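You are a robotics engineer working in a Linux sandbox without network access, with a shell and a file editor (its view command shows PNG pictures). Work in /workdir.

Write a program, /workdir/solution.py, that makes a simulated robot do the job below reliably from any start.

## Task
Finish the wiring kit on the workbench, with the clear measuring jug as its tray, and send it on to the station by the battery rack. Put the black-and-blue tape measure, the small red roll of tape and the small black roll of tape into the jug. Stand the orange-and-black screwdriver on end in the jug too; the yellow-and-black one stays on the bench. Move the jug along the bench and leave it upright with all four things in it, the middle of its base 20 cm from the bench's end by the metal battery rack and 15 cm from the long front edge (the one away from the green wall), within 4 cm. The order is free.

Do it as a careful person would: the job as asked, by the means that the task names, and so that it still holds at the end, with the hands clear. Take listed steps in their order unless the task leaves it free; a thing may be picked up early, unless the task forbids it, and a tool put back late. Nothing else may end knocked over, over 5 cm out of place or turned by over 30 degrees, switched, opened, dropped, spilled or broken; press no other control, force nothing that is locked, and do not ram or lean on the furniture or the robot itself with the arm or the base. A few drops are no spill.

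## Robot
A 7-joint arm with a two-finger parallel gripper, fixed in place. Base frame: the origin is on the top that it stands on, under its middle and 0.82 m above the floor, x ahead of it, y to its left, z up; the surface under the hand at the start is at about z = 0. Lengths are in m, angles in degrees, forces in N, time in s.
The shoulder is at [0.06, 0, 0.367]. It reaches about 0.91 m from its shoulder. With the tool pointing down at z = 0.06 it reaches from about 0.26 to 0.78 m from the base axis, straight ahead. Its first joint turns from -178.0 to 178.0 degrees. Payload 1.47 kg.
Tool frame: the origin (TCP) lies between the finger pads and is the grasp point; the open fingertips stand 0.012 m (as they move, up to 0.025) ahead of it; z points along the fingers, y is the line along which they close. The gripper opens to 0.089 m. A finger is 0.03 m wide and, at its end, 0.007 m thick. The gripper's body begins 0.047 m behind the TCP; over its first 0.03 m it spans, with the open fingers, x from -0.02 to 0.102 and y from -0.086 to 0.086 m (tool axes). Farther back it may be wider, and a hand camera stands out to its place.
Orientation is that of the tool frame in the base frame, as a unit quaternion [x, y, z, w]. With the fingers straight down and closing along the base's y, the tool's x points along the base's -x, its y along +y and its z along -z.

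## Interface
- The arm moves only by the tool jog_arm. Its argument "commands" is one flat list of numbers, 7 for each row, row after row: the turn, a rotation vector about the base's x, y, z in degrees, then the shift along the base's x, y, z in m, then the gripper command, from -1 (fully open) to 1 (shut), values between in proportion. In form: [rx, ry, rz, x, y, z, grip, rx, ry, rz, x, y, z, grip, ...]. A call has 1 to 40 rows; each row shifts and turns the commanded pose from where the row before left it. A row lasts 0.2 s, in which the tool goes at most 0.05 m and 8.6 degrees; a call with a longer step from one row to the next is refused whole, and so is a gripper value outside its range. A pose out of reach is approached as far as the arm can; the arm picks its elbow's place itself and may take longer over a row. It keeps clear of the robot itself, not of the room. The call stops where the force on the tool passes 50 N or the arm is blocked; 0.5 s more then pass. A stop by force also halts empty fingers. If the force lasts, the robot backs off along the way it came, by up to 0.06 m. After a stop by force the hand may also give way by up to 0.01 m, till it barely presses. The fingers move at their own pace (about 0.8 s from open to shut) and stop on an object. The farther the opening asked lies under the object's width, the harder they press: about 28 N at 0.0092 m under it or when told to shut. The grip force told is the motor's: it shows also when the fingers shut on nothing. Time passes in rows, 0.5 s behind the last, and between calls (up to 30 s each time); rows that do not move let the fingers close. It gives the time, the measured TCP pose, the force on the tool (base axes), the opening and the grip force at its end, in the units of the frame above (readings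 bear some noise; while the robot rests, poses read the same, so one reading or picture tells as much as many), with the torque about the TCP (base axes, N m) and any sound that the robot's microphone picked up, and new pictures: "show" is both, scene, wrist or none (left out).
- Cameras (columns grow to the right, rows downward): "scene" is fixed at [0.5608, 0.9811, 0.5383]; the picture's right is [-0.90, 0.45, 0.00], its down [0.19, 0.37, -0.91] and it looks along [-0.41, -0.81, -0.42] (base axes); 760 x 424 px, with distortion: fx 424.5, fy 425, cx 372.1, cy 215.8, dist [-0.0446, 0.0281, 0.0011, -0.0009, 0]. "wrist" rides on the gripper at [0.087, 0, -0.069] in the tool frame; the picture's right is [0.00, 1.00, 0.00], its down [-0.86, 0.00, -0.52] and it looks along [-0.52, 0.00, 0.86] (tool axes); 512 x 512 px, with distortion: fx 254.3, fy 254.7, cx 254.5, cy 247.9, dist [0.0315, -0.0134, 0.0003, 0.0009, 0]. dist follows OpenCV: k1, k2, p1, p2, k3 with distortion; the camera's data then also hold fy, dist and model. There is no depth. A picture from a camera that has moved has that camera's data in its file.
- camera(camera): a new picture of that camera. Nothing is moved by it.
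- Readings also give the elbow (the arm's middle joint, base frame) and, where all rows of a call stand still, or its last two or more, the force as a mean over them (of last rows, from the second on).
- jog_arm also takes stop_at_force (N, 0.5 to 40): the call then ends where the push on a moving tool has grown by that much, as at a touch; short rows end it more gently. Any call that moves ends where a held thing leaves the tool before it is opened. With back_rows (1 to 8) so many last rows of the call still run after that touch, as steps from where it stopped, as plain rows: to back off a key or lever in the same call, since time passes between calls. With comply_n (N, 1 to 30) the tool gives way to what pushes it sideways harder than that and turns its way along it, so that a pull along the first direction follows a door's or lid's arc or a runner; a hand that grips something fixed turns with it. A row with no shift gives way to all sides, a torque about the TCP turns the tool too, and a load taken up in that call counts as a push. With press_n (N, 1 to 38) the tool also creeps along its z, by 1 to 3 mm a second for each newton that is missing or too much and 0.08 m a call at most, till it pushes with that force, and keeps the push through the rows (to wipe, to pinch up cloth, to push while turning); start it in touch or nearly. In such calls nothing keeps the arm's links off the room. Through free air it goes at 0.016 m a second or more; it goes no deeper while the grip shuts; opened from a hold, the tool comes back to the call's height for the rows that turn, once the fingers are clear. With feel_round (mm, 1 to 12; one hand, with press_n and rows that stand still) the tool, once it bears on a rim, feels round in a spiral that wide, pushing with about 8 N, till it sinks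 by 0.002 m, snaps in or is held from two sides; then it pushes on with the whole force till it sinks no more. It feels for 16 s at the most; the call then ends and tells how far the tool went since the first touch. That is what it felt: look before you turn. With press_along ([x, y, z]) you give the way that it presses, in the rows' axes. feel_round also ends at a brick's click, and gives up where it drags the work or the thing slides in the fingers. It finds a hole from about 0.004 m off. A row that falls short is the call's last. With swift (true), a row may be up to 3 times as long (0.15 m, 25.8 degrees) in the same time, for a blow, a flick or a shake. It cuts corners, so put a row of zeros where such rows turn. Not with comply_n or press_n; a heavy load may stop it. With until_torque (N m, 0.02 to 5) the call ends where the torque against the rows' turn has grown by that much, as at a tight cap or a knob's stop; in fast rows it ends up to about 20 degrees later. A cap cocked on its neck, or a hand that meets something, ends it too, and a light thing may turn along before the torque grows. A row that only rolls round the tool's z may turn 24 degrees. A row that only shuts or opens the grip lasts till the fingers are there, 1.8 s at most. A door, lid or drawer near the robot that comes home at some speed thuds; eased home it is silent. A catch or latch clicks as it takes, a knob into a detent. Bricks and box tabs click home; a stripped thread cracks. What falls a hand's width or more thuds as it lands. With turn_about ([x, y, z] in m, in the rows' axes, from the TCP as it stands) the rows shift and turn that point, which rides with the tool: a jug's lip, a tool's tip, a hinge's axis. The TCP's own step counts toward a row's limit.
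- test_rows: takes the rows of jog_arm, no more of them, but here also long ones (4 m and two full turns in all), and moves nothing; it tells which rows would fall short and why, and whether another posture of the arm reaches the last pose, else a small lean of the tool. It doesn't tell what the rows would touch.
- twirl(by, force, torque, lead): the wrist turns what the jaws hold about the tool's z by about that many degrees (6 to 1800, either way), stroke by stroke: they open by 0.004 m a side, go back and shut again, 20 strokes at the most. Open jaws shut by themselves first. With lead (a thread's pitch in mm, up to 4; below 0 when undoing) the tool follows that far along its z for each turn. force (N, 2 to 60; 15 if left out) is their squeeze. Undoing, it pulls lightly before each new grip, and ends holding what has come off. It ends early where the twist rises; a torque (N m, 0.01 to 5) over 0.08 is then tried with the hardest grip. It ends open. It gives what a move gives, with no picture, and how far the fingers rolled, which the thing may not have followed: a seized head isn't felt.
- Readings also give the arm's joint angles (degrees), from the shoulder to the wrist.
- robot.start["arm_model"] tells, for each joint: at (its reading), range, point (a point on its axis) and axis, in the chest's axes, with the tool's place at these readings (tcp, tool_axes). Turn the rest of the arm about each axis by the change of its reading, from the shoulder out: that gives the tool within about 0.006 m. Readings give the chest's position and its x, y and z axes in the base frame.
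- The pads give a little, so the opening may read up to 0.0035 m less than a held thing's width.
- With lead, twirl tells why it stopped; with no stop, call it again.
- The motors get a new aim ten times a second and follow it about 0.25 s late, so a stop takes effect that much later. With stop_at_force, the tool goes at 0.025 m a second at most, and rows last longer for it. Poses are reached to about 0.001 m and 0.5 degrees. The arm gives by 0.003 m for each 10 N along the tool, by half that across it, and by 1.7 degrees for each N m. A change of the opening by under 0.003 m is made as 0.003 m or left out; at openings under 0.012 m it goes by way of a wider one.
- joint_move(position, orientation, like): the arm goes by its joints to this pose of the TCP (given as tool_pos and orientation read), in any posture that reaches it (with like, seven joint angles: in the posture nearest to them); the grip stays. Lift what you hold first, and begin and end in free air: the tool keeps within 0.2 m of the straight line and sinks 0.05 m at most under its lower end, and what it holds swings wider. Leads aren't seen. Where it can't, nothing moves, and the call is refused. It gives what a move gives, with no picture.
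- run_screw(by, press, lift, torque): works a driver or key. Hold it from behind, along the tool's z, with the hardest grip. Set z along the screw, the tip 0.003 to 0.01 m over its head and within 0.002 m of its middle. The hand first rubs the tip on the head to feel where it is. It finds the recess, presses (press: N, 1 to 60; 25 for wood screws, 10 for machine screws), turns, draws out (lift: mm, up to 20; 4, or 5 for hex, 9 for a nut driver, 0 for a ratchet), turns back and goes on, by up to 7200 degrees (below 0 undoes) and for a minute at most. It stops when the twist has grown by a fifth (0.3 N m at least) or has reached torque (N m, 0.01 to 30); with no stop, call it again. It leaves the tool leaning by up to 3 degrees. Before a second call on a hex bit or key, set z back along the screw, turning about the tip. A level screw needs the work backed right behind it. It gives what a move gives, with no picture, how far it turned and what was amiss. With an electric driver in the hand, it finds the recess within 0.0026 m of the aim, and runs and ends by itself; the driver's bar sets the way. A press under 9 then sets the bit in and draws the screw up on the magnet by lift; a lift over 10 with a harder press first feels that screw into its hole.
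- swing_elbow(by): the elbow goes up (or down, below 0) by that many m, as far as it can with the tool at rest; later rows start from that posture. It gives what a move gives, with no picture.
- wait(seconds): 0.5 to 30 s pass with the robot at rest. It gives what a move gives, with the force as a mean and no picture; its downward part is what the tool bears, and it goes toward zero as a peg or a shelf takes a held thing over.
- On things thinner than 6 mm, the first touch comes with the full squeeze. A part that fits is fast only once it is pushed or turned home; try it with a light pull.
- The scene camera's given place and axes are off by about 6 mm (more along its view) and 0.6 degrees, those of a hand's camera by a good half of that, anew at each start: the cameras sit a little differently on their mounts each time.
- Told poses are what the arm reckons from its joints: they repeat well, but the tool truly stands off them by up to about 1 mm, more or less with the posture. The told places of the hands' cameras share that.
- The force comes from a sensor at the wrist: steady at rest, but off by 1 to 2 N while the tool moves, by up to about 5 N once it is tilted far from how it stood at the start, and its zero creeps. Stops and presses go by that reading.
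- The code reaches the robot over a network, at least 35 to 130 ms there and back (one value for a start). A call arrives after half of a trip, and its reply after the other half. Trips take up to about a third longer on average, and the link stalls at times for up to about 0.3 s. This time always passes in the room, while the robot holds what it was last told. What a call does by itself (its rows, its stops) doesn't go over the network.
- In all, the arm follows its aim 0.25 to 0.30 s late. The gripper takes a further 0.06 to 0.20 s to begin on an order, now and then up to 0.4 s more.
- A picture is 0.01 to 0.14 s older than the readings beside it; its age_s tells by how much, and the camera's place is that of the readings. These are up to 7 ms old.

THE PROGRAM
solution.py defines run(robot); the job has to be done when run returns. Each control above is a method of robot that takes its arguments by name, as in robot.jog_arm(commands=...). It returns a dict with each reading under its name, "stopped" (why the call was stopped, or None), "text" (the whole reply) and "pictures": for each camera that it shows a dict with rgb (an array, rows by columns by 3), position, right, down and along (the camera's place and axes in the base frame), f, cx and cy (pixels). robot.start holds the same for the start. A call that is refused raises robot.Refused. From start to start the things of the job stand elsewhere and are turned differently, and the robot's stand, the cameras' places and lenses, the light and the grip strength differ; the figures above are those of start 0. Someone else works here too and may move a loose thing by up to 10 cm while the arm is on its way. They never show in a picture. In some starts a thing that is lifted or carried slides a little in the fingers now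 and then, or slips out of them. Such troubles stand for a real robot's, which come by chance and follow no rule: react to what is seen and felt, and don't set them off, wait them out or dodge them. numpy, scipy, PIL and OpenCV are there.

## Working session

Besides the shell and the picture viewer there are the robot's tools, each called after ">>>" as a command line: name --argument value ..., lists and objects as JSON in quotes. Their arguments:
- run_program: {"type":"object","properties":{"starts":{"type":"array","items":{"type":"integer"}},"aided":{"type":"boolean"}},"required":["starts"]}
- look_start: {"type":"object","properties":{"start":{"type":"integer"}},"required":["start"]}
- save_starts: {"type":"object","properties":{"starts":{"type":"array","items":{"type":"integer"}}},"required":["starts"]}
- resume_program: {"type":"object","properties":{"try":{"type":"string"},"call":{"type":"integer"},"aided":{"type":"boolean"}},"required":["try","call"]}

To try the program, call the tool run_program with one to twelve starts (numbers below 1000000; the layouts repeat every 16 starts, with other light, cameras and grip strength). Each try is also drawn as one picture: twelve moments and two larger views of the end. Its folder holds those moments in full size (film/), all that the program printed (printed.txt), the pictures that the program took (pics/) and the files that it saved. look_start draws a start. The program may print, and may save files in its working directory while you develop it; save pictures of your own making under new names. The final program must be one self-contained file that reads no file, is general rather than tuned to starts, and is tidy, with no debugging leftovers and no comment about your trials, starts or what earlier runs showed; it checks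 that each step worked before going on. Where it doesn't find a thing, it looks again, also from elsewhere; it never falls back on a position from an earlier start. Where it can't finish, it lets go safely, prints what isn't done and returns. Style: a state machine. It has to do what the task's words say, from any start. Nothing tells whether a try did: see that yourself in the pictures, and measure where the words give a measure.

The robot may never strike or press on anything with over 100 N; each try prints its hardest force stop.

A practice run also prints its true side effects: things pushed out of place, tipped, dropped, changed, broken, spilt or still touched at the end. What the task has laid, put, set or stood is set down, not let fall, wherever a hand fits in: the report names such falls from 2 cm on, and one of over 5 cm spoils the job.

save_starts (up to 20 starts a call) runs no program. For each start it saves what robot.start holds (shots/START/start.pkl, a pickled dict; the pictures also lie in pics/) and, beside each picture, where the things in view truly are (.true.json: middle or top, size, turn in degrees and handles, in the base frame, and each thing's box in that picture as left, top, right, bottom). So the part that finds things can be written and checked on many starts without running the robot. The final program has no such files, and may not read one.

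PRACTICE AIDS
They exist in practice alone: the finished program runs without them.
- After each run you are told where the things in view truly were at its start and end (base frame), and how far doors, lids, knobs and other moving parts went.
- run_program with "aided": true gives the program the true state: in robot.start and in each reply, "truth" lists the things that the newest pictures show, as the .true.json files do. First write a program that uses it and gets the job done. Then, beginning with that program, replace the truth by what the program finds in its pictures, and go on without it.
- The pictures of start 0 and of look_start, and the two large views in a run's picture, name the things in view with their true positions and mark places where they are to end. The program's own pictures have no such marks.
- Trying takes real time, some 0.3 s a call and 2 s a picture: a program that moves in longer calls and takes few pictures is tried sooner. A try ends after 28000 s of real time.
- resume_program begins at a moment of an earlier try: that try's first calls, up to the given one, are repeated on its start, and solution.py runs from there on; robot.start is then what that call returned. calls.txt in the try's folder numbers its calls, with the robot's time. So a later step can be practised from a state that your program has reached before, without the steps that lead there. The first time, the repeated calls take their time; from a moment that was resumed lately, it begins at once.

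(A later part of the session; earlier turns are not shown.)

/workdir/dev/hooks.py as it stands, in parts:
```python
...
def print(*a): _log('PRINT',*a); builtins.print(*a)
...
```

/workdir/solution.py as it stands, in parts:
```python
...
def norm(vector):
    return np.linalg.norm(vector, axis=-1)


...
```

>>> run_program --starts '[1263,2000,2017,2034,2051,2068,2085,2102,2119]'

```text
start 1263: the program ran to its end; ended at 247 s after 158 calls; force stops 0; side effects: none; picture: runs/030_start1263/film.png
truly, at the start (base frame, m): tape measure middle [0.284, 0.529, 0.033], turned -26.0 degrees; measuring jug middle [0.278, 0.082, 0.073], turned -120.0 degrees; insulating tape middle [0.223, 0.329, 0.01], turned 63.0 degrees; insulating tape middle [0.382, 0.458, 0.01], turned -31.0 degrees; cross screwdriver middle [0.235, -0.255, 0.015], turned 70.0 degrees
truly, at the end (base frame, m): tape measure middle [0.273, 0.615, 0.075], turned -99.0 degrees; measuring jug middle [0.262, 0.625, 0.073], turned 161.0 degrees; insulating tape middle [0.273, 0.616, 0.032], turned -13.0 degrees; insulating tape middle [0.273, 0.615, 0.013], turned -115.0 degrees; cross screwdriver middle [0.241, 0.608, 0.101], turned 104.0 degrees; black inverter clamp middle [0.11, 0.429, 0.007], turned 90.0 degrees; wing nut of the black inverter clamp middle [0.127, 0.4, 0.008], turned to 0.0 degrees (shut 0.0, open 180.0); spanner middle [0.094, 0.735, 0.004], turned 155.0 degrees; wing nut of the right red link clamp middle [0.118, 0.341, 0.008], turned to -0.0 degrees (shut 0.0, open 180.0); right red link clamp middle [0.135, 0.311, 0.007], turned -90.0 degrees
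truly, parts that move: wing nut of the black inverter clamp turns from 0 (shut) to 180 (open) degrees: 0 at the start, 0 to 0 on the way, 0 at the end; wing nut of the right red link clamp turns from 0 (shut) to 180 (open) degrees: -0 at the start, -0 to -0 on the way, -0 at the end; wing nut of the right black link clamp turns from 0 (shut) to 180 (open) degrees: -0 at the start, -0 to -0 on the way, -0 at the end; multimeter dial turns from -50 (shut) to 50 (open) degrees: 0 at the start, 0 to 0 on the way, 0 at the end; wing nut of the left red link clamp turns from 0 (shut) to 180 (open) degrees: 0 at the start, 0 to 0 on the way, 0 at the end; wing nut of the left black link clamp turns from 0 (shut) to 180 (open) degrees: 0 at the start, 0 to 0 on the way, 0 at the end; right bench drawer slides from 0 (shut) to 360 (open) mm: 0 at the start, 0 to 0 on the way, 0 at the end; middle bench drawer slides from 0 (shut) to 360 (open) mm: 0 at the start, 0 to 0 on the way, 0 at the end
Setback: the fingers met something on the way to the red roll
Setback: the screwdriver has shifted in the fingers
Done: the jug stands at its place with all four things in it.

start 2000: the program ran to its end; ended at 224 s after 142 calls; force stops 0; side effects: none; picture: runs/030_start2000/film.png
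truly, at the start (base frame, m): tape measure middle [0.232, 0.523, 0.033], turned 99.0 degrees; measuring jug middle [0.28, 0.095, 0.073], turned 67.0 degrees; insulating tape middle [0.383, 0.363, 0.01], turned -119.0 degrees; insulating tape middle [0.371, 0.484, 0.01], turned 168.0 degrees; cross screwdriver middle [0.3, -0.299, 0.015], turned -89.0 degrees; workbench top [0.0, -0.13, 0.0], turned 90.0 degrees
truly, at the end (base frame, m): tape measure middle [0.281, 0.615, 0.075], turned 64.0 degrees; measuring jug middle [0.285, 0.628, 0.073], turned 50.0 degrees; insulating tape middle [0.281, 0.615, 0.032], turned -143.0 degrees; insulating tape middle [0.281, 0.617, 0.013], turned 145.0 degrees; cross screwdriver middle [0.246, 0.602, 0.096], turned 81.0 degrees; workbench top [0.0, -0.13, 0.0], turned 90.0 degrees; black inverter clamp middle [0.11, 0.429, 0.007], turned 90.0 degrees; wing nut of the black inverter clamp middle [0.127, 0.4, 0.008], turned to 0.0 degrees (shut 0.0, open 180.0); wing nut of the right red link clamp middle [0.118, 0.341, 0.008], turned to -0.0 degrees (shut 0.0, open 180.0); spanner middle [0.094, 0.735, 0.004], turned 155.0 degrees; right red link clamp middle [0.135, 0.311, 0.007], turned -90.0 degrees
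truly, parts that move: wing nut of the black inverter clamp turns from 0 (shut) to 180 (open) degrees: 0 at the start, 0 to 0 on the way, 0 at the end; wing nut of the right red link clamp turns from 0 (shut) to 180 (open) degrees: -0 at the start, -0 to -0 on the way, -0 at the end; wing nut of the right black link clamp turns from 0 (shut) to 180 (open) degrees: -0 at the start, -0 to -0 on the way, -0 at the end; multimeter dial turns from -50 (shut) to 50 (open) degrees: 0 at the start, 0 to 0 on the way, 0 at the end; wing nut of the left red link clamp turns from 0 (shut) to 180 (open) degrees: 0 at the start, 0 to 0 on the way, 0 at the end; wing nut of the left black link clamp turns from 0 (shut) to 180 (open) degrees: 0 at the start, 0 to 0 on the way, 0 at the end; right bench drawer slides from 0 (shut) to 360 (open) mm: 0 at the start, 0 to 0 on the way, 0 at the end; middle bench drawer slides from 0 (shut) to 360 (open) mm: 0 at the start, 0 to 0 on the way, 0 at the end
Done: the jug stands at its place with all four things in it.

start 2017: the program ran to its end; ended at 211 s after 134 calls; force stops 0; side effects: none; picture: runs/030_start2017/film.png
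truly, at the start (base frame, m): tape measure middle [0.183, 0.501, 0.033], turned -169.0 degrees; measuring jug middle [0.269, 0.07, 0.073], turned -16.0 degrees; insulating tape middle [0.263, 0.321, 0.01], turned 4.0 degrees; insulating tape middle [0.27, 0.591, 0.01], turned -146.0 degrees; cross screwdriver middle [0.245, -0.314, 0.015], turned 1.0 degrees; workbench top [0.0, -0.13, 0.0], turned 90.0 degrees
truly, at the end (base frame, m): tape measure middle [0.273, 0.614, 0.075], turned -87.0 degrees; measuring jug middle [0.278, 0.627, 0.073], turned 54.0 degrees; insulating tape middle [0.274, 0.622, 0.032], turned 41.0 degrees; insulating tape middle [0.272, 0.619, 0.013], turned -70.0 degrees; cross screwdriver middle [0.237, 0.591, 0.099], turned 99.0 degrees; workbench top [0.0, -0.13, 0.0], turned 90.0 degrees; black inverter clamp middle [0.11, 0.429, 0.007], turned 90.0 degrees; wing nut of the black inverter clamp middle [0.127, 0.4, 0.008], turned to 0.0 degrees (shut 0.0, open 180.0); wing nut of the right red link clamp middle [0.118, 0.341, 0.008], turned to -0.0 degrees (shut 0.0, open 180.0); spanner middle [0.094, 0.735, 0.004], turned 155.0 degrees; right red link clamp middle [0.135, 0.311, 0.007], turned -90.0 degrees
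truly, parts that move: wing nut of the black inverter clamp turns from 0 (shut) to 180 (open) degrees: 0 at the start, 0 to 0 on the way, 0 at the end; wing nut of the right red link clamp turns from 0 (shut) to 180 (open) degrees: -0 at the start, -0 to -0 on the way, -0 at the end; wing nut of the right black link clamp turns from 0 (shut) to 180 (open) degrees: -0 at the start, -0 to -0 on the way, -0 at the end; multimeter dial turns from -50 (shut) to 50 (open) degrees: 0 at the start, 0 to 0 on the way, 0 at the end; wing nut of the left red link clamp turns from 0 (shut) to 180 (open) degrees: 0 at the start, 0 to 0 on the way, 0 at the end; wing nut of the left black link clamp turns from 0 (shut) to 180 (open) degrees: 0 at the start, 0 to 0 on the way, 0 at the end; right bench drawer slides from 0 (shut) to 360 (open) mm: 0 at the start, 0 to 0 on the way, 0 at the end; middle bench drawer slides from 0 (shut) to 360 (open) mm: 0 at the start, 0 to 0 on the way, 0 at the end
Setback: the black roll isn't between the fingers
Done: the jug stands at its place with all four things in it.

start 2034: the program ran to its end; ended at 173 s after 113 calls; force stops 0; side effects: none; picture: runs/030_start2034/film.png
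truly, at the start (base frame, m): tape measure middle [0.275, 0.245, 0.033], turned -76.0 degrees; measuring jug middle [0.317, 0.074, 0.073], turned 92.0 degrees; insulating tape middle [0.37, 0.399, 0.01], turned 139.0 degrees; insulating tape middle [0.277, 0.511, 0.01], turned 91.0 degrees; cross screwdriver middle [0.206, -0.2, 0.015], turned 90.0 degrees; workbench top [0.0, -0.13, 0.0], turned 90.0 degrees; wing nut of the right red link clamp middle [0.118, 0.341, 0.008], turned to -0.0 degrees (shut 0.0, open 180.0); wing nut of the right black link clamp middle [0.048, 0.341, 0.008], turned to -0.0 degrees (shut 0.0, open 180.0); wing nut of the black inverter clamp middle [0.127, 0.4, 0.008], turned to 0.0 degrees (shut 0.0, open 180.0); right black link clamp middle [0.065, 0.311, 0.007], turned -90.0 degrees; right red link clamp middle [0.135, 0.311, 0.007], turned -90.0 degrees; black inverter clamp middle [0.11, 0.429, 0.007], turned 90.0 degrees; red meter probe middle [-0.029, 0.239, 0.008], turned 144.0 degrees; red inverter lead middle [-0.116, 0.413, 0.007]; black meter clip middle [-0.11, 0.266, 0.007], turned -90.0 degrees
truly, at the end (base frame, m): tape measure middle [0.28, 0.606, 0.075], turned -108.0 degrees; measuring jug middle [0.282, 0.627, 0.073], turned 56.0 degrees; insulating tape middle [0.282, 0.609, 0.032], turned 102.0 degrees; insulating tape middle [0.279, 0.611, 0.013], turned 54.0 degrees; cross screwdriver middle [0.246, 0.608, 0.092], turned 83.0 degrees; workbench top [0.0, -0.13, 0.0], turned 90.0 degrees; black inverter clamp middle [0.11, 0.429, 0.007], turned 90.0 degrees; wing nut of the black inverter clamp middle [0.127, 0.4, 0.008], turned to 0.0 degrees (shut 0.0, open 180.0); wing nut of the right red link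 clamp middle [0.118, 0.341, 0.008], turned to -0.0 degrees (shut 0.0, open 180.0); spanner middle [0.094, 0.735, 0.004], turned 155.0 degrees; right red link clamp middle [0.135, 0.311, 0.007], turned -90.0 degrees
truly, parts that move: wing nut of the right red link clamp turns from 0 (shut) to 180 (open) degrees: -0 at the start, -0 to -0 on the way, -0 at the end; wing nut of the right black link clamp turns from 0 (shut) to 180 (open) degrees: -0 at the start, -0 to -0 on the way, -0 at the end; wing nut of the black inverter clamp turns from 0 (shut) to 180 (open) degrees: 0 at the start, 0 to 0 on the way, 0 at the end; multimeter dial turns from -50 (shut) to 50 (open) degrees: 0 at the start, 0 to 0 on the way, 0 at the end; wing nut of the left red link clamp turns from 0 (shut) to 180 (open) degrees: 0 at the start, 0 to 0 on the way, 0 at the end; wing nut of the left black link clamp turns from 0 (shut) to 180 (open) degrees: 0 at the start, 0 to 0 on the way, 0 at the end; right bench drawer slides from 0 (shut) to 360 (open) mm: 0 at the start, 0 to 0 on the way, 0 at the end; middle bench drawer slides from 0 (shut) to 360 (open) mm: 0 at the start, 0 to 0 on the way, 0 at the end
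Done: the jug stands at its place with all four things in it.

start 2051: the program ran to its end; ended at 233 s after 159 calls; force stops 0; side effects: none; picture: runs/030_start2051/film.png
truly, at the start (base frame, m): tape measure middle [0.337, 0.754, 0.033], turned -84.0 degrees; measuring jug middle [0.352, 0.059, 0.073], turned -179.0 degrees; insulating tape middle [0.356, 0.248, 0.01], turned -10.0 degrees; insulating tape middle [0.377, 0.59, 0.01], turned 143.0 degrees; cross screwdriver middle [0.224, -0.309, 0.015], turned 94.0 degrees; workbench top [0.0, -0.13, 0.0], turned 90.0 degrees
truly, at the end (base frame, m): tape measure middle [0.276, 0.613, 0.075], turned -114.0 degrees; measuring jug middle [0.263, 0.629, 0.073], turned 148.0 degrees; insulating tape middle [0.275, 0.615, 0.032], turned -39.0 degrees; insulating tape middle [0.275, 0.616, 0.013], turned 111.0 degrees; cross screwdriver middle [0.295, 0.584, 0.103], turned 21.0 degrees; workbench top [0.0, -0.13, 0.0], turned 90.0 degrees; black inverter clamp middle [0.11, 0.429, 0.007], turned 90.0 degrees; wing nut of the black inverter clamp middle [0.127, 0.4, 0.008], turned to 0.0 degrees (shut 0.0, open 180.0); spanner middle [0.094, 0.735, 0.004], turned 155.0 degrees; wing nut of the right red link clamp middle [0.118, 0.341, 0.008], turned to -0.0 degrees (shut 0.0, open 180.0); right red link clamp middle [0.135, 0.311, 0.007], turned -90.0 degrees
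truly, parts that move: wing nut of the black inverter clamp turns from 0 (shut) to 180 (open) degrees: 0 at the start, 0 to 0 on the way, 0 at the end; wing nut of the right red link clamp turns from 0 (shut) to 180 (open) degrees: -0 at the start, -0 to -0 on the way, -0 at the end; wing nut of the right black link clamp turns from 0 (shut) to 180 (open) degrees: -0 at the start, -0 to -0 on the way, -0 at the end; multimeter dial turns from -50 (shut) to 50 (open) degrees: 0 at the start, 0 to 0 on the way, 0 at the end; wing nut of the left red link clamp turns from 0 (shut) to 180 (open) degrees: 0 at the start, 0 to 0 on the way, 0 at the end; wing nut of the left black link clamp turns from 0 (shut) to 180 (open) degrees: 0 at the start, 0 to 0 on the way, 0 at the end; right bench drawer slides from 0 (shut) to 360 (open) mm: 0 at the start, 0 to 0 on the way, 0 at the end; middle bench drawer slides from 0 (shut) to 360 (open) mm: 0 at the start, 0 to 0 on the way, 0 at the end
Setback: the fingers met something on the way to the black roll
Setback: the arm was stopped: stopped in row 5: the held thing left the tool; the commanded pose is now the measured one
Done: the jug stands at its place with all four things in it.

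start 2068: the program ran to its end; ended at 194 s after 127 calls; force stops 0; side effects: none; picture: runs/030_start2068/film.png
truly, at the start (base frame, m): tape measure middle [0.244, 0.36, 0.033], turned 23.0 degrees; measuring jug middle [0.255, 0.108, 0.073], turned 85.0 degrees; insulating tape middle [0.388, 0.143, 0.01], turned 43.0 degrees; insulating tape middle [0.295, 0.483, 0.01], turned 107.0 degrees; cross screwdriver middle [0.267, -0.396, 0.015], turned -10.0 degrees; workbench top [0.0, -0.13, 0.0], turned 90.0 degrees
truly, at the end (base frame, m): tape measure middle [0.272, 0.62, 0.075], turned -101.0 degrees; measuring jug middle [0.281, 0.612, 0.073], turned -35.0 degrees; insulating tape middle [0.269, 0.618, 0.032], turned -84.0 degrees; insulating tape middle [0.269, 0.618, 0.013], turned -23.0 degrees; cross screwdriver middle [0.238, 0.614, 0.096], turned 90.0 degrees; workbench top [0.0, -0.13, 0.0], turned 90.0 degrees; black inverter clamp middle [0.11, 0.429, 0.007], turned 90.0 degrees; wing nut of the black inverter clamp middle [0.127, 0.4, 0.008], turned to 0.0 degrees (shut 0.0, open 180.0); spanner middle [0.094, 0.735, 0.004], turned 155.0 degrees; wing nut of the right red link clamp middle [0.118, 0.341, 0.008], turned to -0.0 degrees (shut 0.0, open 180.0); right red link clamp middle [0.135, 0.311, 0.007], turned -90.0 degrees
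truly, parts that move: wing nut of the black inverter clamp turns from 0 (shut) to 180 (open) degrees: 0 at the start, 0 to 0 on the way, 0 at the end; wing nut of the right red link clamp turns from 0 (shut) to 180 (open) degrees: -0 at the start, -0 to -0 on the way, -0 at the end; wing nut of the right black link clamp turns from 0 (shut) to 180 (open) degrees: -0 at the start, -0 to -0 on the way, -0 at the end; multimeter dial turns from -50 (shut) to 50 (open) degrees: 0 at the start, 0 to 0 on the way, 0 at the end; wing nut of the left red link clamp turns from 0 (shut) to 180 (open) degrees: 0 at the start, 0 to 0 on the way, 0 at the end; wing nut of the left black link clamp turns from 0 (shut) to 180 (open) degrees: 0 at the start, 0 to 0 on the way, 0 at the end; right bench drawer slides from 0 (shut) to 360 (open) mm: 0 at the start, 0 to 0 on the way, 0 at the end; middle bench drawer slides from 0 (shut) to 360 (open) mm: 0 at the start, 0 to 0 on the way, 0 at the end
Done: the jug stands at its place with all four things in it.

start 2085: the program ran to its end; ended at 193 s after 127 calls; force stops 0; side effects: none; picture: runs/030_start2085/film.png
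truly, at the start (base frame, m): tape measure middle [0.327, 0.336, 0.033], turned 139.0 degrees; measuring jug middle [0.354, 0.035, 0.073], turned -90.0 degrees; insulating tape middle [0.401, 0.216, 0.01], turned -87.0 degrees; insulating tape middle [0.255, 0.542, 0.01], turned -14.0 degrees; cross screwdriver middle [0.325, -0.377, 0.015], turned 178.0 degrees; workbench top [0.0, -0.13, 0.0], turned 90.0 degrees
truly, at the end (base frame, m): tape measure middle [0.275, 0.616, 0.075], turned 57.0 degrees; measuring jug middle [0.263, 0.615, 0.073], turned -154.0 degrees; insulating tape middle [0.276, 0.62, 0.032], turned -144.0 degrees; insulating tape middle [0.28, 0.619, 0.013], turned -85.0 degrees; cross screwdriver middle [0.24, 0.615, 0.1], turned 91.0 degrees; workbench top [0.0, -0.13, 0.0], turned 90.0 degrees; black inverter clamp middle [0.11, 0.429, 0.007], turned 90.0 degrees; wing nut of the black inverter clamp middle [0.127, 0.399, 0.008], turned to 0.0 degrees (shut 0.0, open 180.0); spanner middle [0.094, 0.735, 0.004], turned 155.0 degrees; wing nut of the right red link clamp middle [0.118, 0.341, 0.008], turned to -0.0 degrees (shut 0.0, open 180.0); right red link clamp middle [0.135, 0.311, 0.007], turned -90.0 degrees
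truly, parts that move: wing nut of the black inverter clamp turns from 0 (shut) to 180 (open) degrees: 0 at the start, 0 to 0 on the way, 0 at the end; wing nut of the right red link clamp turns from 0 (shut) to 180 (open) degrees: -0 at the start, -0 to -0 on the way, -0 at the end; wing nut of the right black link clamp turns from 0 (shut) to 180 (open) degrees: -0 at the start, -0 to -0 on the way, -0 at the end; multimeter dial turns from -50 (shut) to 50 (open) degrees: 0 at the start, 0 to 0 on the way, 0 at the end; wing nut of the left red link clamp turns from 0 (shut) to 180 (open) degrees: 0 at the start, 0 to 0 on the way, 0 at the end; wing nut of the left black link clamp turns from 0 (shut) to 180 (open) degrees: 0 at the start, 0 to 0 on the way, 0 at the end; right bench drawer slides from 0 (shut) to 360 (open) mm: 0 at the start, 0 to 0 on the way, 0 at the end; middle bench drawer slides from 0 (shut) to 360 (open) mm: 0 at the start, 0 to 0 on the way, 0 at the end
Done: the jug stands at its place with all four things in it.

start 2102: the program ran to its end; ended at 211 s after 132 calls; force stops 0; side effects: none; picture: runs/030_start2102/film.png
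truly, at the start (base frame, m): tape measure middle [0.309, 0.399, 0.033], turned -65.0 degrees; measuring jug middle [0.24, 0.102, 0.073], turned 18.0 degrees; insulating tape middle [0.286, 0.259, 0.01], turned 165.0 degrees; insulating tape middle [0.176, 0.619, 0.01], turned 78.0 degrees; cross screwdriver middle [0.201, -0.136, 0.015], turned -98.0 degrees; red post cover middle [-0.254, 0.299, 0.188], turned 0.0 degrees
truly, at the end (base frame, m): tape measure middle [0.227, 0.618, 0.075], turned -103.0 degrees; measuring jug middle [0.235, 0.633, 0.073], turned 50.0 degrees; insulating tape middle [0.234, 0.629, 0.032], turned -154.0 degrees; insulating tape middle [0.231, 0.627, 0.013], turned 110.0 degrees; cross screwdriver middle [0.193, 0.6, 0.097], turned 95.0 degrees; black inverter clamp middle [0.06, 0.429, 0.007], turned 90.0 degrees; wing nut of the black inverter clamp middle [0.077, 0.399, 0.008], turned to 0.0 degrees (shut 0.0, open 180.0); wing nut of the right red link clamp middle [0.068, 0.341, 0.008], turned to -0.0 degrees (shut 0.0, open 180.0); spanner middle [0.044, 0.735, 0.004], turned 155.0 degrees; right red link clamp middle [0.085, 0.311, 0.007], turned -90.0 degrees
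truly, parts that move: wing nut of the right red link clamp turns from 0 (shut) to 180 (open) degrees: -0 at the start, -0 to -0 on the way, -0 at the end; wing nut of the black inverter clamp turns from 0 (shut) to 180 (open) degrees: 0 at the start, 0 to 0 on the way, 0 at the end; wing nut of the right black link clamp turns from 0 (shut) to 180 (open) degrees: -0 at the start, -0 to -0 on the way, -0 at the end; wing nut of the left red link clamp turns from 0 (shut) to 180 (open) degrees: 0 at the start, 0 to 0 on the way, 0 at the end; multimeter dial turns from -50 (shut) to 50 (open) degrees: 0 at the start, 0 to 0 on the way, 0 at the end; wing nut of the left black link clamp turns from 0 (shut) to 180 (open) degrees: 0 at the start, 0 to 0 on the way, 0 at the end; right bench drawer slides from 0 (shut) to 360 (open) mm: 0 at the start, 0 to 0 on the way, 0 at the end; middle bench drawer slides from 0 (shut) to 360 (open) mm: 0 at the start, 0 to 0 on the way, 0 at the end
Done: the jug stands at its place with all four things in it.

start 2119: the program ran to its end; ended at 191 s after 120 calls; force stops 0; side effects: none; picture: runs/030_start2119/film.png
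truly, at the start (base frame, m): tape measure middle [0.23, 0.382, 0.033], turned -97.0 degrees; measuring jug middle [0.35, 0.058, 0.073], turned -170.0 degrees; insulating tape middle [0.307, 0.293, 0.01], turned 173.0 degrees; insulating tape middle [0.392, 0.542, 0.01], turned -23.0 degrees; cross screwdriver middle [0.249, -0.196, 0.015], turned 133.0 degrees; workbench top [0.0, -0.18, 0.0], turned 90.0 degrees
truly, at the end (base frame, m): tape measure middle [0.269, 0.565, 0.075], turned -114.0 degrees; measuring jug middle [0.258, 0.567, 0.073], turned 175.0 degrees; insulating tape middle [0.272, 0.565, 0.032], turned 163.0 degrees; insulating tape middle [0.273, 0.567, 0.013], turned -35.0 degrees; cross screwdriver middle [0.289, 0.535, 0.098], turned 37.0 degrees; workbench top [0.0, -0.18, 0.0], turned 90.0 degrees; black inverter clamp middle [0.11, 0.379, 0.007], turned 90.0 degrees; wing nut of the black inverter clamp middle [0.127, 0.35, 0.008], turned to 0.0 degrees (shut 0.0, open 180.0); wing nut of the right red link clamp middle [0.118, 0.291, 0.008], turned to -0.0 degrees (shut 0.0, open 180.0); spanner middle [0.094, 0.685, 0.004], turned 155.0 degrees; right red link clamp middle [0.135, 0.261, 0.007], turned -90.0 degrees
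truly, parts that move: wing nut of the black inverter clamp turns from 0 (shut) to 180 (open) degrees: 0 at the start, 0 to 0 on the way, 0 at the end; wing nut of the right red link clamp turns from 0 (shut) to 180 (open) degrees: -0 at the start, -0 to -0 on the way, -0 at the end; wing nut of the right black link clamp turns from 0 (shut) to 180 (open) degrees: -0 at the start, -0 to -0 on the way, -0 at the end; wing nut of the left red link clamp turns from 0 (shut) to 180 (open) degrees: 0 at the start, 0 to 0 on the way, 0 at the end; multimeter dial turns from -50 (shut) to 50 (open) degrees: 0 at the start, 0 to 0 on the way, 0 at the end; wing nut of the left black link clamp turns from 0 (shut) to 180 (open) degrees: 0 at the start, 0 to 0 on the way, 0 at the end; right bench drawer slides from 0 (shut) to 360 (open) mm: 0 at the start, 0 to 0 on the way, 0 at the end; middle bench drawer slides from 0 (shut) to 360 (open) mm: 0 at the start, 0 to 0 on the way, 0 at the end
Done: the jug stands at its place with all four things in it.
```

>>> run_program --starts '[2136,2153,2170,2187,2204,2221,2238,2255]'

```text
start 2136: the program ran to its end; ended at 270 s after 171 calls; force stops 0; side effects: none; picture: runs/031_start2136/film.png
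truly, at the start (base frame, m): tape measure middle [0.226, 0.552, 0.033], turned 0.0 degrees; measuring jug middle [0.35, 0.068, 0.073], turned 91.0 degrees; insulating tape middle [0.202, 0.387, 0.01], turned -125.0 degrees; insulating tape middle [0.294, 0.237, 0.01], turned 114.0 degrees; cross screwdriver middle [0.292, -0.299, 0.015], turned -177.0 degrees; workbench top [0.0, -0.18, 0.0], turned 90.0 degrees
truly, at the end (base frame, m): tape measure middle [0.279, 0.569, 0.075], turned 62.0 degrees; measuring jug middle [0.264, 0.576, 0.073], turned 150.0 degrees; insulating tape middle [0.278, 0.569, 0.032], turned -63.0 degrees; insulating tape middle [0.276, 0.57, 0.013], turned 176.0 degrees; cross screwdriver middle [0.243, 0.559, 0.099], turned 93.0 degrees; workbench top [0.0, -0.18, 0.0], turned 90.0 degrees; black inverter clamp middle [0.11, 0.379, 0.007], turned 90.0 degrees; wing nut of the black inverter clamp middle [0.127, 0.35, 0.008], turned to 0.0 degrees (shut 0.0, open 180.0); wing nut of the right red link clamp middle [0.118, 0.291, 0.008], turned to -0.0 degrees (shut 0.0, open 180.0); spanner middle [0.094, 0.685, 0.004], turned 155.0 degrees; right red link clamp middle [0.135, 0.261, 0.007], turned -90.0 degrees
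truly, parts that move: wing nut of the black inverter clamp turns from 0 (shut) to 180 (open) degrees: 0 at the start, 0 to 0 on the way, 0 at the end; wing nut of the right red link clamp turns from 0 (shut) to 180 (open) degrees: -0 at the start, -0 to -0 on the way, -0 at the end; wing nut of the right black link clamp turns from 0 (shut) to 180 (open) degrees: -0 at the start, -0 to -0 on the way, -0 at the end; wing nut of the left red link clamp turns from 0 (shut) to 180 (open) degrees: 0 at the start, 0 to 0 on the way, 0 at the end; multimeter dial turns from -50 (shut) to 50 (open) degrees: 0 at the start, 0 to 0 on the way, 0 at the end; wing nut of the left black link clamp turns from 0 (shut) to 180 (open) degrees: 0 at the start, 0 to 0 on the way, 0 at the end; right bench drawer slides from 0 (shut) to 360 (open) mm: 0 at the start, 0 to 0 on the way, 0 at the end; middle bench drawer slides from 0 (shut) to 360 (open) mm: 0 at the start, 0 to 0 on the way, 0 at the end
Setback: the fingers met something on the way to the screwdriver
Setback: the screwdriver has shifted in the fingers
Done: the jug stands at its place with all four things in it.

start 2153: the program ran to its end; ended at 211 s after 134 calls; force stops 0; side effects: none; picture: runs/031_start2153/film.png
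truly, at the start (base frame, m): tape measure middle [0.354, 0.354, 0.033], turned 69.0 degrees; measuring jug middle [0.257, 0.087, 0.073], turned -122.0 degrees; insulating tape middle [0.25, 0.267, 0.01], turned 130.0 degrees; insulating tape middle [0.347, 0.483, 0.01], turned -10.0 degrees; cross screwdriver middle [0.328, -0.393, 0.015], turned 9.0 degrees; workbench top [0.0, -0.13, 0.0], turned 90.0 degrees; wing nut of the right red link clamp middle [0.118, 0.341, 0.008], turned to -0.0 degrees (shut 0.0, open 180.0); wing nut of the black inverter clamp middle [0.127, 0.4, 0.008], turned to 0.0 degrees (shut 0.0, open 180.0); right red link clamp middle [0.135, 0.311, 0.007], turned -90.0 degrees; black inverter clamp middle [0.11, 0.429, 0.007], turned 90.0 degrees; right black link clamp middle [0.065, 0.311, 0.007], turned -90.0 degrees; wing nut of the right black link clamp middle [0.048, 0.341, 0.008], turned to -0.0 degrees (shut 0.0, open 180.0); red post cover middle [-0.204, 0.299, 0.188], turned 0.0 degrees; red meter probe middle [-0.029, 0.239, 0.008], turned 144.0 degrees
truly, at the end (base frame, m): tape measure middle [0.28, 0.602, 0.075], turned 74.0 degrees; measuring jug middle [0.271, 0.596, 0.073], turned -110.0 degrees; insulating tape middle [0.279, 0.605, 0.032], turned 122.0 degrees; insulating tape middle [0.279, 0.608, 0.013], turned -2.0 degrees; cross screwdriver middle [0.25, 0.603, 0.095], turned 84.0 degrees; workbench top [0.0, -0.13, 0.0], turned 90.0 degrees; black inverter clamp middle [0.11, 0.429, 0.007], turned 90.0 degrees; wing nut of the black inverter clamp middle [0.127, 0.4, 0.008], turned to 0.0 degrees (shut 0.0, open 180.0); wing nut of the right red link clamp middle [0.118, 0.341, 0.008], turned to -0.0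 degrees (shut 0.0, open 180.0); spanner middle [0.094, 0.735, 0.004], turned 155.0 degrees; right red link clamp middle [0.135, 0.311, 0.007], turned -90.0 degrees
truly, parts that move: wing nut of the right red link clamp turns from 0 (shut) to 180 (open) degrees: -0 at the start, -0 to -0 on the way, -0 at the end; wing nut of the black inverter clamp turns from 0 (shut) to 180 (open) degrees: 0 at the start, 0 to 0 on the way, 0 at the end; wing nut of the right black link clamp turns from 0 (shut) to 180 (open) degrees: -0 at the start, -0 to -0 on the way, -0 at the end; multimeter dial turns from -50 (shut) to 50 (open) degrees: 0 at the start, 0 to 0 on the way, 0 at the end; wing nut of the left red link clamp turns from 0 (shut) to 180 (open) degrees: 0 at the start, 0 to 0 on the way, 0 at the end; wing nut of the left black link clamp turns from 0 (shut) to 180 (open) degrees: 0 at the start, 0 to 0 on the way, 0 at the end; right bench drawer slides from 0 (shut) to 360 (open) mm: 0 at the start, 0 to 0 on the way, 0 at the end; middle bench drawer slides from 0 (shut) to 360 (open) mm: 0 at the start, 0 to 0 on the way, 0 at the end
Setback: the red roll isn't between the fingers
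Done: the jug stands at its place with all four things in it.

start 2170: the program ran to its end; ended at 240 s after 171 calls; force stops 0; side effects: none; picture: runs/031_start2170/film.png
truly, at the start (base frame, m): tape measure middle [0.343, 0.614, 0.033], turned -126.0 degrees; measuring jug middle [0.258, 0.118, 0.073], turned 28.0 degrees; insulating tape middle [0.393, 0.45, 0.01], turned -11.0 degrees; insulating tape middle [0.175, 0.6, 0.01], turned -147.0 degrees; cross screwdriver middle [0.242, -0.219, 0.015], turned 55.0 degrees; workbench top [0.0, -0.13, 0.0], turned 90.0 degrees
truly, at the end (base frame, m): tape measure middle [0.278, 0.624, 0.075], turned -143.0 degrees; measuring jug middle [0.288, 0.634, 0.073], turned 47.0 degrees; insulating tape middle [0.28, 0.627, 0.032], turned 4.0 degrees; insulating tape middle [0.279, 0.625, 0.013], turned -135.0 degrees; cross screwdriver middle [0.303, 0.601, 0.099], turned 47.0 degrees; workbench top [0.0, -0.13, 0.0], turned 90.0 degrees; black inverter clamp middle [0.11, 0.429, 0.007], turned 90.0 degrees; wing nut of the black inverter clamp middle [0.127, 0.399, 0.008], turned to 0.0 degrees (shut 0.0, open 180.0); spanner middle [0.094, 0.735, 0.004], turned 155.0 degrees; wing nut of the right red link clamp middle [0.118, 0.341, 0.008], turned to -0.0 degrees (shut 0.0, open 180.0)
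truly, parts that move: wing nut of the black inverter clamp turns from 0 (shut) to 180 (open) degrees: 0 at the start, 0 to 0 on the way, 0 at the end; wing nut of the right red link clamp turns from 0 (shut) to 180 (open) degrees: -0 at the start, -0 to -0 on the way, -0 at the end; wing nut of the right black link clamp turns from 0 (shut) to 180 (open) degrees: -0 at the start, -0 to -0 on the way, -0 at the end; multimeter dial turns from -50 (shut) to 50 (open) degrees: 0 at the start, 0 to 0 on the way, 0 at the end; wing nut of the left red link clamp turns from 0 (shut) to 180 (open) degrees: 0 at the start, 0 to 0 on the way, 0 at the end; wing nut of the left black link clamp turns from 0 (shut) to 180 (open) degrees: 0 at the start, 0 to 0 on the way, 0 at the end; right bench drawer slides from 0 (shut) to 360 (open) mm: 0 at the start, 0 to 0 on the way, 0 at the end; wing nut of the red inverter clamp turns from 0 (shut) to 180 (open) degrees: 0 at the start, 0 to 0 on the way, 0 at the end
Setback: the arm was stopped: stopped in row 12: the held thing left the tool; the commanded pose is now the measured one
Setback: the arm was stopped: stopped in row 11: the held thing left the tool; the commanded pose is now the measured one
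Done: the jug stands at its place with all four things in it.

start 2187: the program ran to its end; ended at 192 s after 121 calls; force stops 0; side effects: none; picture: runs/031_start2187/film.png
truly, at the start (base frame, m): tape measure middle [0.35, 0.473, 0.033], turned 161.0 degrees; measuring jug middle [0.27, 0.046, 0.073], turned 76.0 degrees; insulating tape middle [0.223, 0.275, 0.01], turned 85.0 degrees; insulating tape middle [0.319, 0.324, 0.01], turned -80.0 degrees; cross screwdriver middle [0.327, -0.381, 0.015], turned 21.0 degrees; wing nut of the black inverter clamp middle [0.127, 0.4, 0.008], turned to 0.0 degrees (shut 0.0, open 180.0); right red link clamp middle [0.135, 0.311, 0.007], turned -90.0 degrees; wing nut of the right red link clamp middle [0.118, 0.341, 0.008], turned to -0.0 degrees (shut 0.0, open 180.0); black inverter clamp middle [0.11, 0.429, 0.007], turned 90.0 degrees; right black link clamp middle [0.065, 0.311, 0.007], turned -90.0 degrees
truly, at the end (base frame, m): tape measure middle [0.274, 0.618, 0.075], turned 74.0 degrees; measuring jug middle [0.284, 0.609, 0.073], turned -30.0 degrees; insulating tape middle [0.272, 0.611, 0.032], turned -25.0 degrees; insulating tape middle [0.271, 0.609, 0.013], turned 172.0 degrees; cross screwdriver middle [0.24, 0.606, 0.098], turned 92.0 degrees; black inverter clamp middle [0.11, 0.429, 0.007], turned 90.0 degrees; wing nut of the black inverter clamp middle [0.127, 0.4, 0.008], turned to 0.0 degrees (shut 0.0, open 180.0); wing nut of the right red link clamp middle [0.118, 0.341, 0.008], turned to -0.0 degrees (shut 0.0, open 180.0); spanner middle [0.094, 0.735, 0.004], turned 155.0 degrees; right red link clamp middle [0.135, 0.311, 0.007], turned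 -90.0 degrees
truly, parts that move: wing nut of the black inverter clamp turns from 0 (shut) to 180 (open) degrees: 0 at the start, 0 to 0 on the way, 0 at the end; wing nut of the right red link clamp turns from 0 (shut) to 180 (open) degrees: -0 at the start, -0 to -0 on the way, -0 at the end; wing nut of the right black link clamp turns from 0 (shut) to 180 (open) degrees: -0 at the start, -0 to -0 on the way, -0 at the end; multimeter dial turns from -50 (shut) to 50 (open) degrees: 0 at the start, 0 to 0 on the way, 0 at the end; wing nut of the left red link clamp turns from 0 (shut) to 180 (open) degrees: 0 at the start, 0 to 0 on the way, 0 at the end; wing nut of the left black link clamp turns from 0 (shut) to 180 (open) degrees: 0 at the start, 0 to 0 on the way, 0 at the end; right bench drawer slides from 0 (shut) to 360 (open) mm: 0 at the start, 0 to 0 on the way, 0 at the end; middle bench drawer slides from 0 (shut) to 360 (open) mm: 0 at the start, 0 to 0 on the way, 0 at the end
Done: the jug stands at its place with all four things in it.

start 2204: the program ran to its end; ended at 210 s after 131 calls; force stops 0; side effects: none; picture: runs/031_start2204/film.png
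truly, at the start (base frame, m): tape measure middle [0.334, 0.686, 0.033], turned -123.0 degrees; measuring jug middle [0.266, 0.091, 0.073], turned -38.0 degrees; insulating tape middle [0.396, 0.384, 0.01], turned -108.0 degrees; insulating tape middle [0.253, 0.445, 0.01], turned 124.0 degrees; cross screwdriver middle [0.215, -0.183, 0.015], turned 74.0 degrees; workbench top [0.0, -0.13, 0.0], turned 90.0 degrees; flat screwdriver middle [0.35, -0.147, 0.015], turned 90.0 degrees
truly, at the end (base frame, m): tape measure middle [0.27, 0.619, 0.075], turned 84.0 degrees; measuring jug middle [0.27, 0.63, 0.073], turned 90.0 degrees; insulating tape middle [0.268, 0.618, 0.032], turned 27.0 degrees; insulating tape middle [0.27, 0.615, 0.013], turned -108.0 degrees; cross screwdriver middle [0.283, 0.575, 0.1], turned 44.0 degrees; workbench top [0.0, -0.13, 0.0], turned 90.0 degrees; black inverter clamp middle [0.11, 0.429, 0.007], turned 90.0 degrees; wing nut of the black inverter clamp middle [0.127, 0.4, 0.008], turned to 0.0 degrees (shut 0.0, open 180.0); spanner middle [0.094, 0.735, 0.004], turned 155.0 degrees; wing nut of the right red link clamp middle [0.118, 0.341, 0.008], turned to -0.0 degrees (shut 0.0, open 180.0); right red link clamp middle [0.135, 0.311, 0.007], turned -90.0 degrees
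truly, parts that move: wing nut of the black inverter clamp turns from 0 (shut) to 180 (open) degrees: 0 at the start, 0 to 0 on the way, 0 at the end; wing nut of the right red link clamp turns from 0 (shut) to 180 (open) degrees: -0 at the start, -0 to -0 on the way, -0 at the end; wing nut of the right black link clamp turns from 0 (shut) to 180 (open) degrees: -0 at the start, -0 to -0 on the way, -0 at the end; multimeter dial turns from -50 (shut) to 50 (open) degrees: 0 at the start, 0 to 0 on the way, 0 at the end; wing nut of the left red link clamp turns from 0 (shut) to 180 (open) degrees: 0 at the start, 0 to 0 on the way, 0 at the end; wing nut of the left black link clamp turns from 0 (shut) to 180 (open) degrees: 0 at the start, 0 to 0 on the way, 0 at the end; right bench drawer slides from 0 (shut) to 360 (open) mm: 0 at the start, 0 to 0 on the way, 0 at the end; middle bench drawer slides from 0 (shut) to 360 (open) mm: 0 at the start, 0 to 0 on the way, 0 at the end
Setback: the red roll isn't between the fingers
Done: the jug stands at its place with all four things in it.

start 2221: the program ran to its end; ended at 211 s after 137 calls; force stops 0; side effects: none; picture: runs/031_start2221/film.png
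truly, at the start (base frame, m): tape measure middle [0.395, 0.483, 0.033], turned 63.0 degrees; measuring jug middle [0.356, 0.116, 0.073], turned 88.0 degrees; insulating tape middle [0.243, 0.441, 0.01], turned -31.0 degrees; insulating tape middle [0.176, 0.592, 0.01], turned 149.0 degrees; cross screwdriver middle [0.376, -0.121, 0.015], turned -90.0 degrees; workbench top [0.0, -0.13, 0.0], turned 90.0 degrees
truly, at the end (base frame, m): tape measure middle [0.268, 0.623, 0.058], turned 72.0 degrees; measuring jug middle [0.266, 0.635, 0.073], turned 104.0 degrees; insulating tape middle [0.27, 0.62, 0.032], turned -22.0 degrees; insulating tape middle [0.27, 0.625, 0.013], turned 156.0 degrees; cross screwdriver middle [0.302, 0.617, 0.102], turned -102.0 degrees; workbench top [0.0, -0.13, 0.0], turned 90.0 degrees; black inverter clamp middle [0.11, 0.429, 0.007], turned 90.0 degrees; wing nut of the black inverter clamp middle [0.127, 0.4, 0.008], turned to 0.0 degrees (shut 0.0, open 180.0); spanner middle [0.094, 0.735, 0.004], turned 155.0 degrees; wing nut of the right red link clamp middle [0.118, 0.341, 0.008], turned to -0.0 degrees (shut 0.0, open 180.0); right red link clamp middle [0.135, 0.311, 0.007], turned -90.0 degrees
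truly, parts that move: wing nut of the black inverter clamp turns from 0 (shut) to 180 (open) degrees: 0 at the start, 0 to 0 on the way, 0 at the end; wing nut of the right red link clamp turns from 0 (shut) to 180 (open) degrees: -0 at the start, -0 to -0 on the way, -0 at the end; wing nut of the right black link clamp turns from 0 (shut) to 180 (open) degrees: -0 at the start, -0 to -0 on the way, -0 at the end; multimeter dial turns from -50 (shut) to 50 (open) degrees: 0 at the start, 0 to 0 on the way, 0 at the end; wing nut of the left red link clamp turns from 0 (shut) to 180 (open) degrees: 0 at the start, 0 to 0 on the way, 0 at the end; wing nut of the left black link clamp turns from 0 (shut) to 180 (open) degrees: 0 at the start, 0 to 0 on the way, 0 at the end; right bench drawer slides from 0 (shut) to 360 (open) mm: 0 at the start, 0 to 0 on the way, 0 at the end; middle bench drawer slides from 0 (shut) to 360 (open) mm: 0 at the start, 0 to 0 on the way, 0 at the end
Setback: the arm was stopped: stopped in row 6: the held thing left the tool; the commanded pose is now the measured one
Done: the jug stands at its place with all four things in it.

start 2238: the program ran to its end; ended at 188 s after 121 calls; force stops 0; side effects: none; picture: runs/031_start2238/film.png
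truly, at the start (base frame, m): tape measure middle [0.293, 0.452, 0.033], turned -49.0 degrees; measuring jug middle [0.33, 0.087, 0.073], turned -83.0 degrees; insulating tape middle [0.199, 0.165, 0.01], turned 163.0 degrees; insulating tape middle [0.273, 0.297, 0.01], turned -175.0 degrees; cross screwdriver middle [0.3, -0.434, 0.015], turned 79.0 degrees; right red link clamp middle [0.135, 0.261, 0.007], turned -90.0 degrees; wing nut of the black inverter clamp middle [0.127, 0.35, 0.008], turned to 0.0 degrees (shut 0.0, open 180.0); wing nut of the right red link clamp middle [0.118, 0.291, 0.008], turned to -0.0 degrees (shut 0.0, open 180.0); black inverter clamp middle [0.11, 0.379, 0.007], turned 90.0 degrees; right black link clamp middle [0.065, 0.261, 0.007], turned -90.0 degrees; wing nut of the right black link clamp middle [0.048, 0.291, 0.008], turned to -0.0 degrees (shut 0.0, open 180.0)
truly, at the end (base frame, m): tape measure middle [0.273, 0.58, 0.075], turned 58.0 degrees; measuring jug middle [0.284, 0.581, 0.073], turned 34.0 degrees; insulating tape middle [0.268, 0.575, 0.032], turned -84.0 degrees; insulating tape middle [0.267, 0.575, 0.013], turned -61.0 degrees; cross screwdriver middle [0.285, 0.547, 0.099], turned 63.0 degrees; black inverter clamp middle [0.11, 0.379, 0.007], turned 90.0 degrees; wing nut of the black inverter clamp middle [0.127, 0.35, 0.008], turned to 0.0 degrees (shut 0.0, open 180.0); spanner middle [0.094, 0.685, 0.004], turned 155.0 degrees; wing nut of the right red link clamp middle [0.118, 0.291, 0.008], turned to -0.0 degrees (shut 0.0, open 180.0); right red link clamp middle [0.135, 0.261, 0.007], turned -90.0 degrees
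truly, parts that move: wing nut of the black inverter clamp turns from 0 (shut) to 180 (open) degrees: 0 at the start, 0 to 0 on the way, 0 at the end; wing nut of the right red link clamp turns from 0 (shut) to 180 (open) degrees: -0 at the start, -0 to -0 on the way, -0 at the end; wing nut of the right black link clamp turns from 0 (shut) to 180 (open) degrees: -0 at the start, -0 to -0 on the way, -0 at the end; wing nut of the left red link clamp turns from 0 (shut) to 180 (open) degrees: 0 at the start, 0 to 0 on the way, 0 at the end; multimeter dial turns from -50 (shut) to 50 (open) degrees: 0 at the start, 0 to 0 on the way, 0 at the end; wing nut of the left black link clamp turns from 0 (shut) to 180 (open) degrees: 0 at the start, 0 to 0 on the way, 0 at the end; right bench drawer slides from 0 (shut) to 360 (open) mm: 0 at the start, 0 to 0 on the way, 0 at the end; middle bench drawer slides from 0 (shut) to 360 (open) mm: 0 at the start, 0 to 0 on the way, 0 at the end
Done: the jug stands at its place with all four things in it.

start 2255: the program ran to its end; ended at 294 s after 192 calls; force stops 0; side effects: none; picture: runs/031_start2255/film.png
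truly, at the start (base frame, m): tape measure middle [0.284, 0.529, 0.033], turned -26.0 degrees; measuring jug middle [0.278, 0.082, 0.073], turned -120.0 degrees; insulating tape middle [0.223, 0.329, 0.01], turned 63.0 degrees; insulating tape middle [0.382, 0.458, 0.01], turned -31.0 degrees; cross screwdriver middle [0.235, -0.255, 0.015], turned 70.0 degrees; workbench top [0.0, -0.13, 0.0], turned 90.0 degrees
truly, at the end (base frame, m): tape measure middle [0.265, 0.619, 0.075], turned -93.0 degrees; measuring jug middle [0.254, 0.62, 0.073], turned 170.0 degrees; insulating tape middle [0.267, 0.617, 0.032], turned -2.0 degrees; insulating tape middle [0.267, 0.616, 0.013], turned -107.0 degrees; cross screwdriver middle [0.286, 0.585, 0.1], turned 44.0 degrees; workbench top [0.0, -0.13, 0.0], turned 90.0 degrees; black inverter clamp middle [0.11, 0.429, 0.007], turned 90.0 degrees; wing nut of the black inverter clamp middle [0.127, 0.399, 0.008], turned to 0.0 degrees (shut 0.0, open 180.0); spanner middle [0.094, 0.735, 0.004], turned 155.0 degrees; wing nut of the right red link clamp middle [0.118, 0.341, 0.008], turned to -0.0 degrees (shut 0.0, open 180.0); right red link clamp middle [0.135, 0.311, 0.007], turned -90.0 degrees
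truly, parts that move: wing nut of the black inverter clamp turns from 0 (shut) to 180 (open) degrees: 0 at the start, 0 to 0 on the way, 0 at the end; wing nut of the right red link clamp turns from 0 (shut) to 180 (open) degrees: -0 at the start, -0 to -0 on the way, -0 at the end; wing nut of the right black link clamp turns from 0 (shut) to 180 (open) degrees: -0 at the start, -0 to -0 on the way, -0 at the end; multimeter dial turns from -50 (shut) to 50 (open) degrees: 0 at the start, 0 to 0 on the way, 0 at the end; wing nut of the left red link clamp turns from 0 (shut) to 180 (open) degrees: 0 at the start, 0 to 0 on the way, 0 at the end; wing nut of the left black link clamp turns from 0 (shut) to 180 (open) degrees: 0 at the start, 0 to 0 on the way, 0 at the end; right bench drawer slides from 0 (shut) to 360 (open) mm: 0 at the start, 0 to 0 on the way, 0 at the end; middle bench drawer slides from 0 (shut) to 360 (open) mm: 0 at the start, 0 to 0 on the way, 0 at the end
Setback: the arm was stopped: stopped in row 4: the held thing left the tool; the commanded pose is now the measured one
Setback: the arm was stopped: stopped in row 4: the held thing left the tool; the commanded pose is now the measured one
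Setback: the screwdriver has shifted in the fingers
Done: the jug stands at its place with all four things in it.
```

```bash
cd /workdir && python3 - <<'EOF'
import numpy as np,cv2,glob
A,B,C=(.094,.735),(.044,.735),(.094,.685)
D={1263:((.262,.625,161),A),2000:((.285,.628,50),A),2017:((.278,.627,54),A),2034:((.282,.627,56),A),2051:((.263,.629,148),A),
2068:((.281,.612,-35),A),2085:((.263,.615,-154),A),2102:((.235,.633,50),B),2119:((.258,.567,175),C),2136:((.264,.576,150),C),
2153:((.271,.596,-110),A),2170:((.288,.634,47),A),2187:((.284,.609,-30),A),2204:((.27,.63,90),A),2221:((.266,.635,104),A),2238:((.284,.581,34),C),2255:((.254,.62,170),A)}
t=[];e={}
for s,(j,sp) in D.items():
    ax=np.array(j[:2])-0.0145*np.array([np.cos(np.radians(j[2])),np.sin(np.radians(j[2]))])
    e[s]=round(float(1000*np.linalg.norm(ax-np.array(sp)-(0.176,-0.115))),1)
    d=glob.glob(f'runs/03[01]_start{s}')[0]
    im=cv2.imread(sorted(glob.glob(d+'/pics/*_wrist.png'))[-1])[50:310,130:390]
    im=cv2.resize(im,(280,280)); cv2.putText(im,str(s),(5,20),0,0.6,(0,255,255),2); t.append(im)
t.append(0*t[0]); print(e,max(e.values()))
cv2.imwrite('/tmp/end.png',np.vstack([np.hstack(t[i:i+6]) for i in (0,6,12)]))
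EOF
grep -c "left the tool" runs/03[01]_*/printed.txt | grep -v ':0'; grep -l shifted runs/03[01]_*/printed.txt; grep -l "met something" runs/03[01]_*/printed.txt; grep -l "between the" runs/03[01]_*/printed.txt
cmp solution.py dev/final_v6.py && cmp solution.py runs/031_start2255/solution.py && echo same; grep -nE "open\(|pickle|truth|imwrite|\.save|TODO|debug" solution.py; sed -n 1,30p solution.py
```

```text
{1263: 5.7, 2000: 6.5, 2017: 4.8, 2034: 6.4, 2051: 5.5, 2068: 0.9, 2085: 6.2, 2102: 6.0, 2119: 4.9, 2136: 6.7, 2153: 12.0, 2170: 8.8, 2187: 4.0, 2204: 4.5, 2221: 1.1, 2238: 3.5, 2255: 3.0} 12.0
runs/030_start2051/printed.txt:1
runs/031_start2170/printed.txt:2
runs/031_start2221/printed.txt:1
runs/031_start2255/printed.txt:2
runs/030_start1263/printed.txt
runs/031_start2136/printed.txt
runs/031_start2255/printed.txt
runs/030_start1263/printed.txt
runs/030_start2051/printed.txt
runs/031_start2136/printed.txt
runs/030_start2017/printed.txt
runs/031_start2153/printed.txt
runs/031_start2204/printed.txt
same
"""Packs the wiring kit into the measuring jug and takes the jug to the battery rack's end.

A pose is [x, y, z, yaw, pitch, roll]: at pitch = roll = 0 the fingers point straight down and
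the tool's x (the camera's side) points along yaw; pitch swings the fingers toward that side,
and roll to the left of it.
"""
from collections import Counter
from dataclasses import dataclass, replace
from itertools import product

import cv2
import numpy as np
from scipy import ndimage, optimize
from scipy.spatial.transform import Rotation

# The task's measures.
FROM_END, FROM_FRONT = 0.20, 0.15

# The robot.
SHOULDER = np.array([0.06, 0.0, 0.367])
PLATE = np.array([[-0.17, -0.14, 0.05], [0.14, 0.22, 0.10]])
COLUMN_RADIUS = 0.065
FULL_GAP = 0.089
FINGERS_DOWN = Rotation.from_euler("X", 180, degrees=True)
SAFE_HEIGHT, LOOK_HEIGHT, RAISED_HEIGHT = 0.27, 0.36, 0.42

# The things.
JUG_HEIGHT, JUG_RIM, JUG_BASE, JUG_FLOOR = 0.145, 0.060, 0.051, 0.004
JUG_SPOUT, JUG_HANDLE = 0.072, 0.101
ROLL_RADIUS, ROLL_HEIGHT = 0.031, 0.019
```

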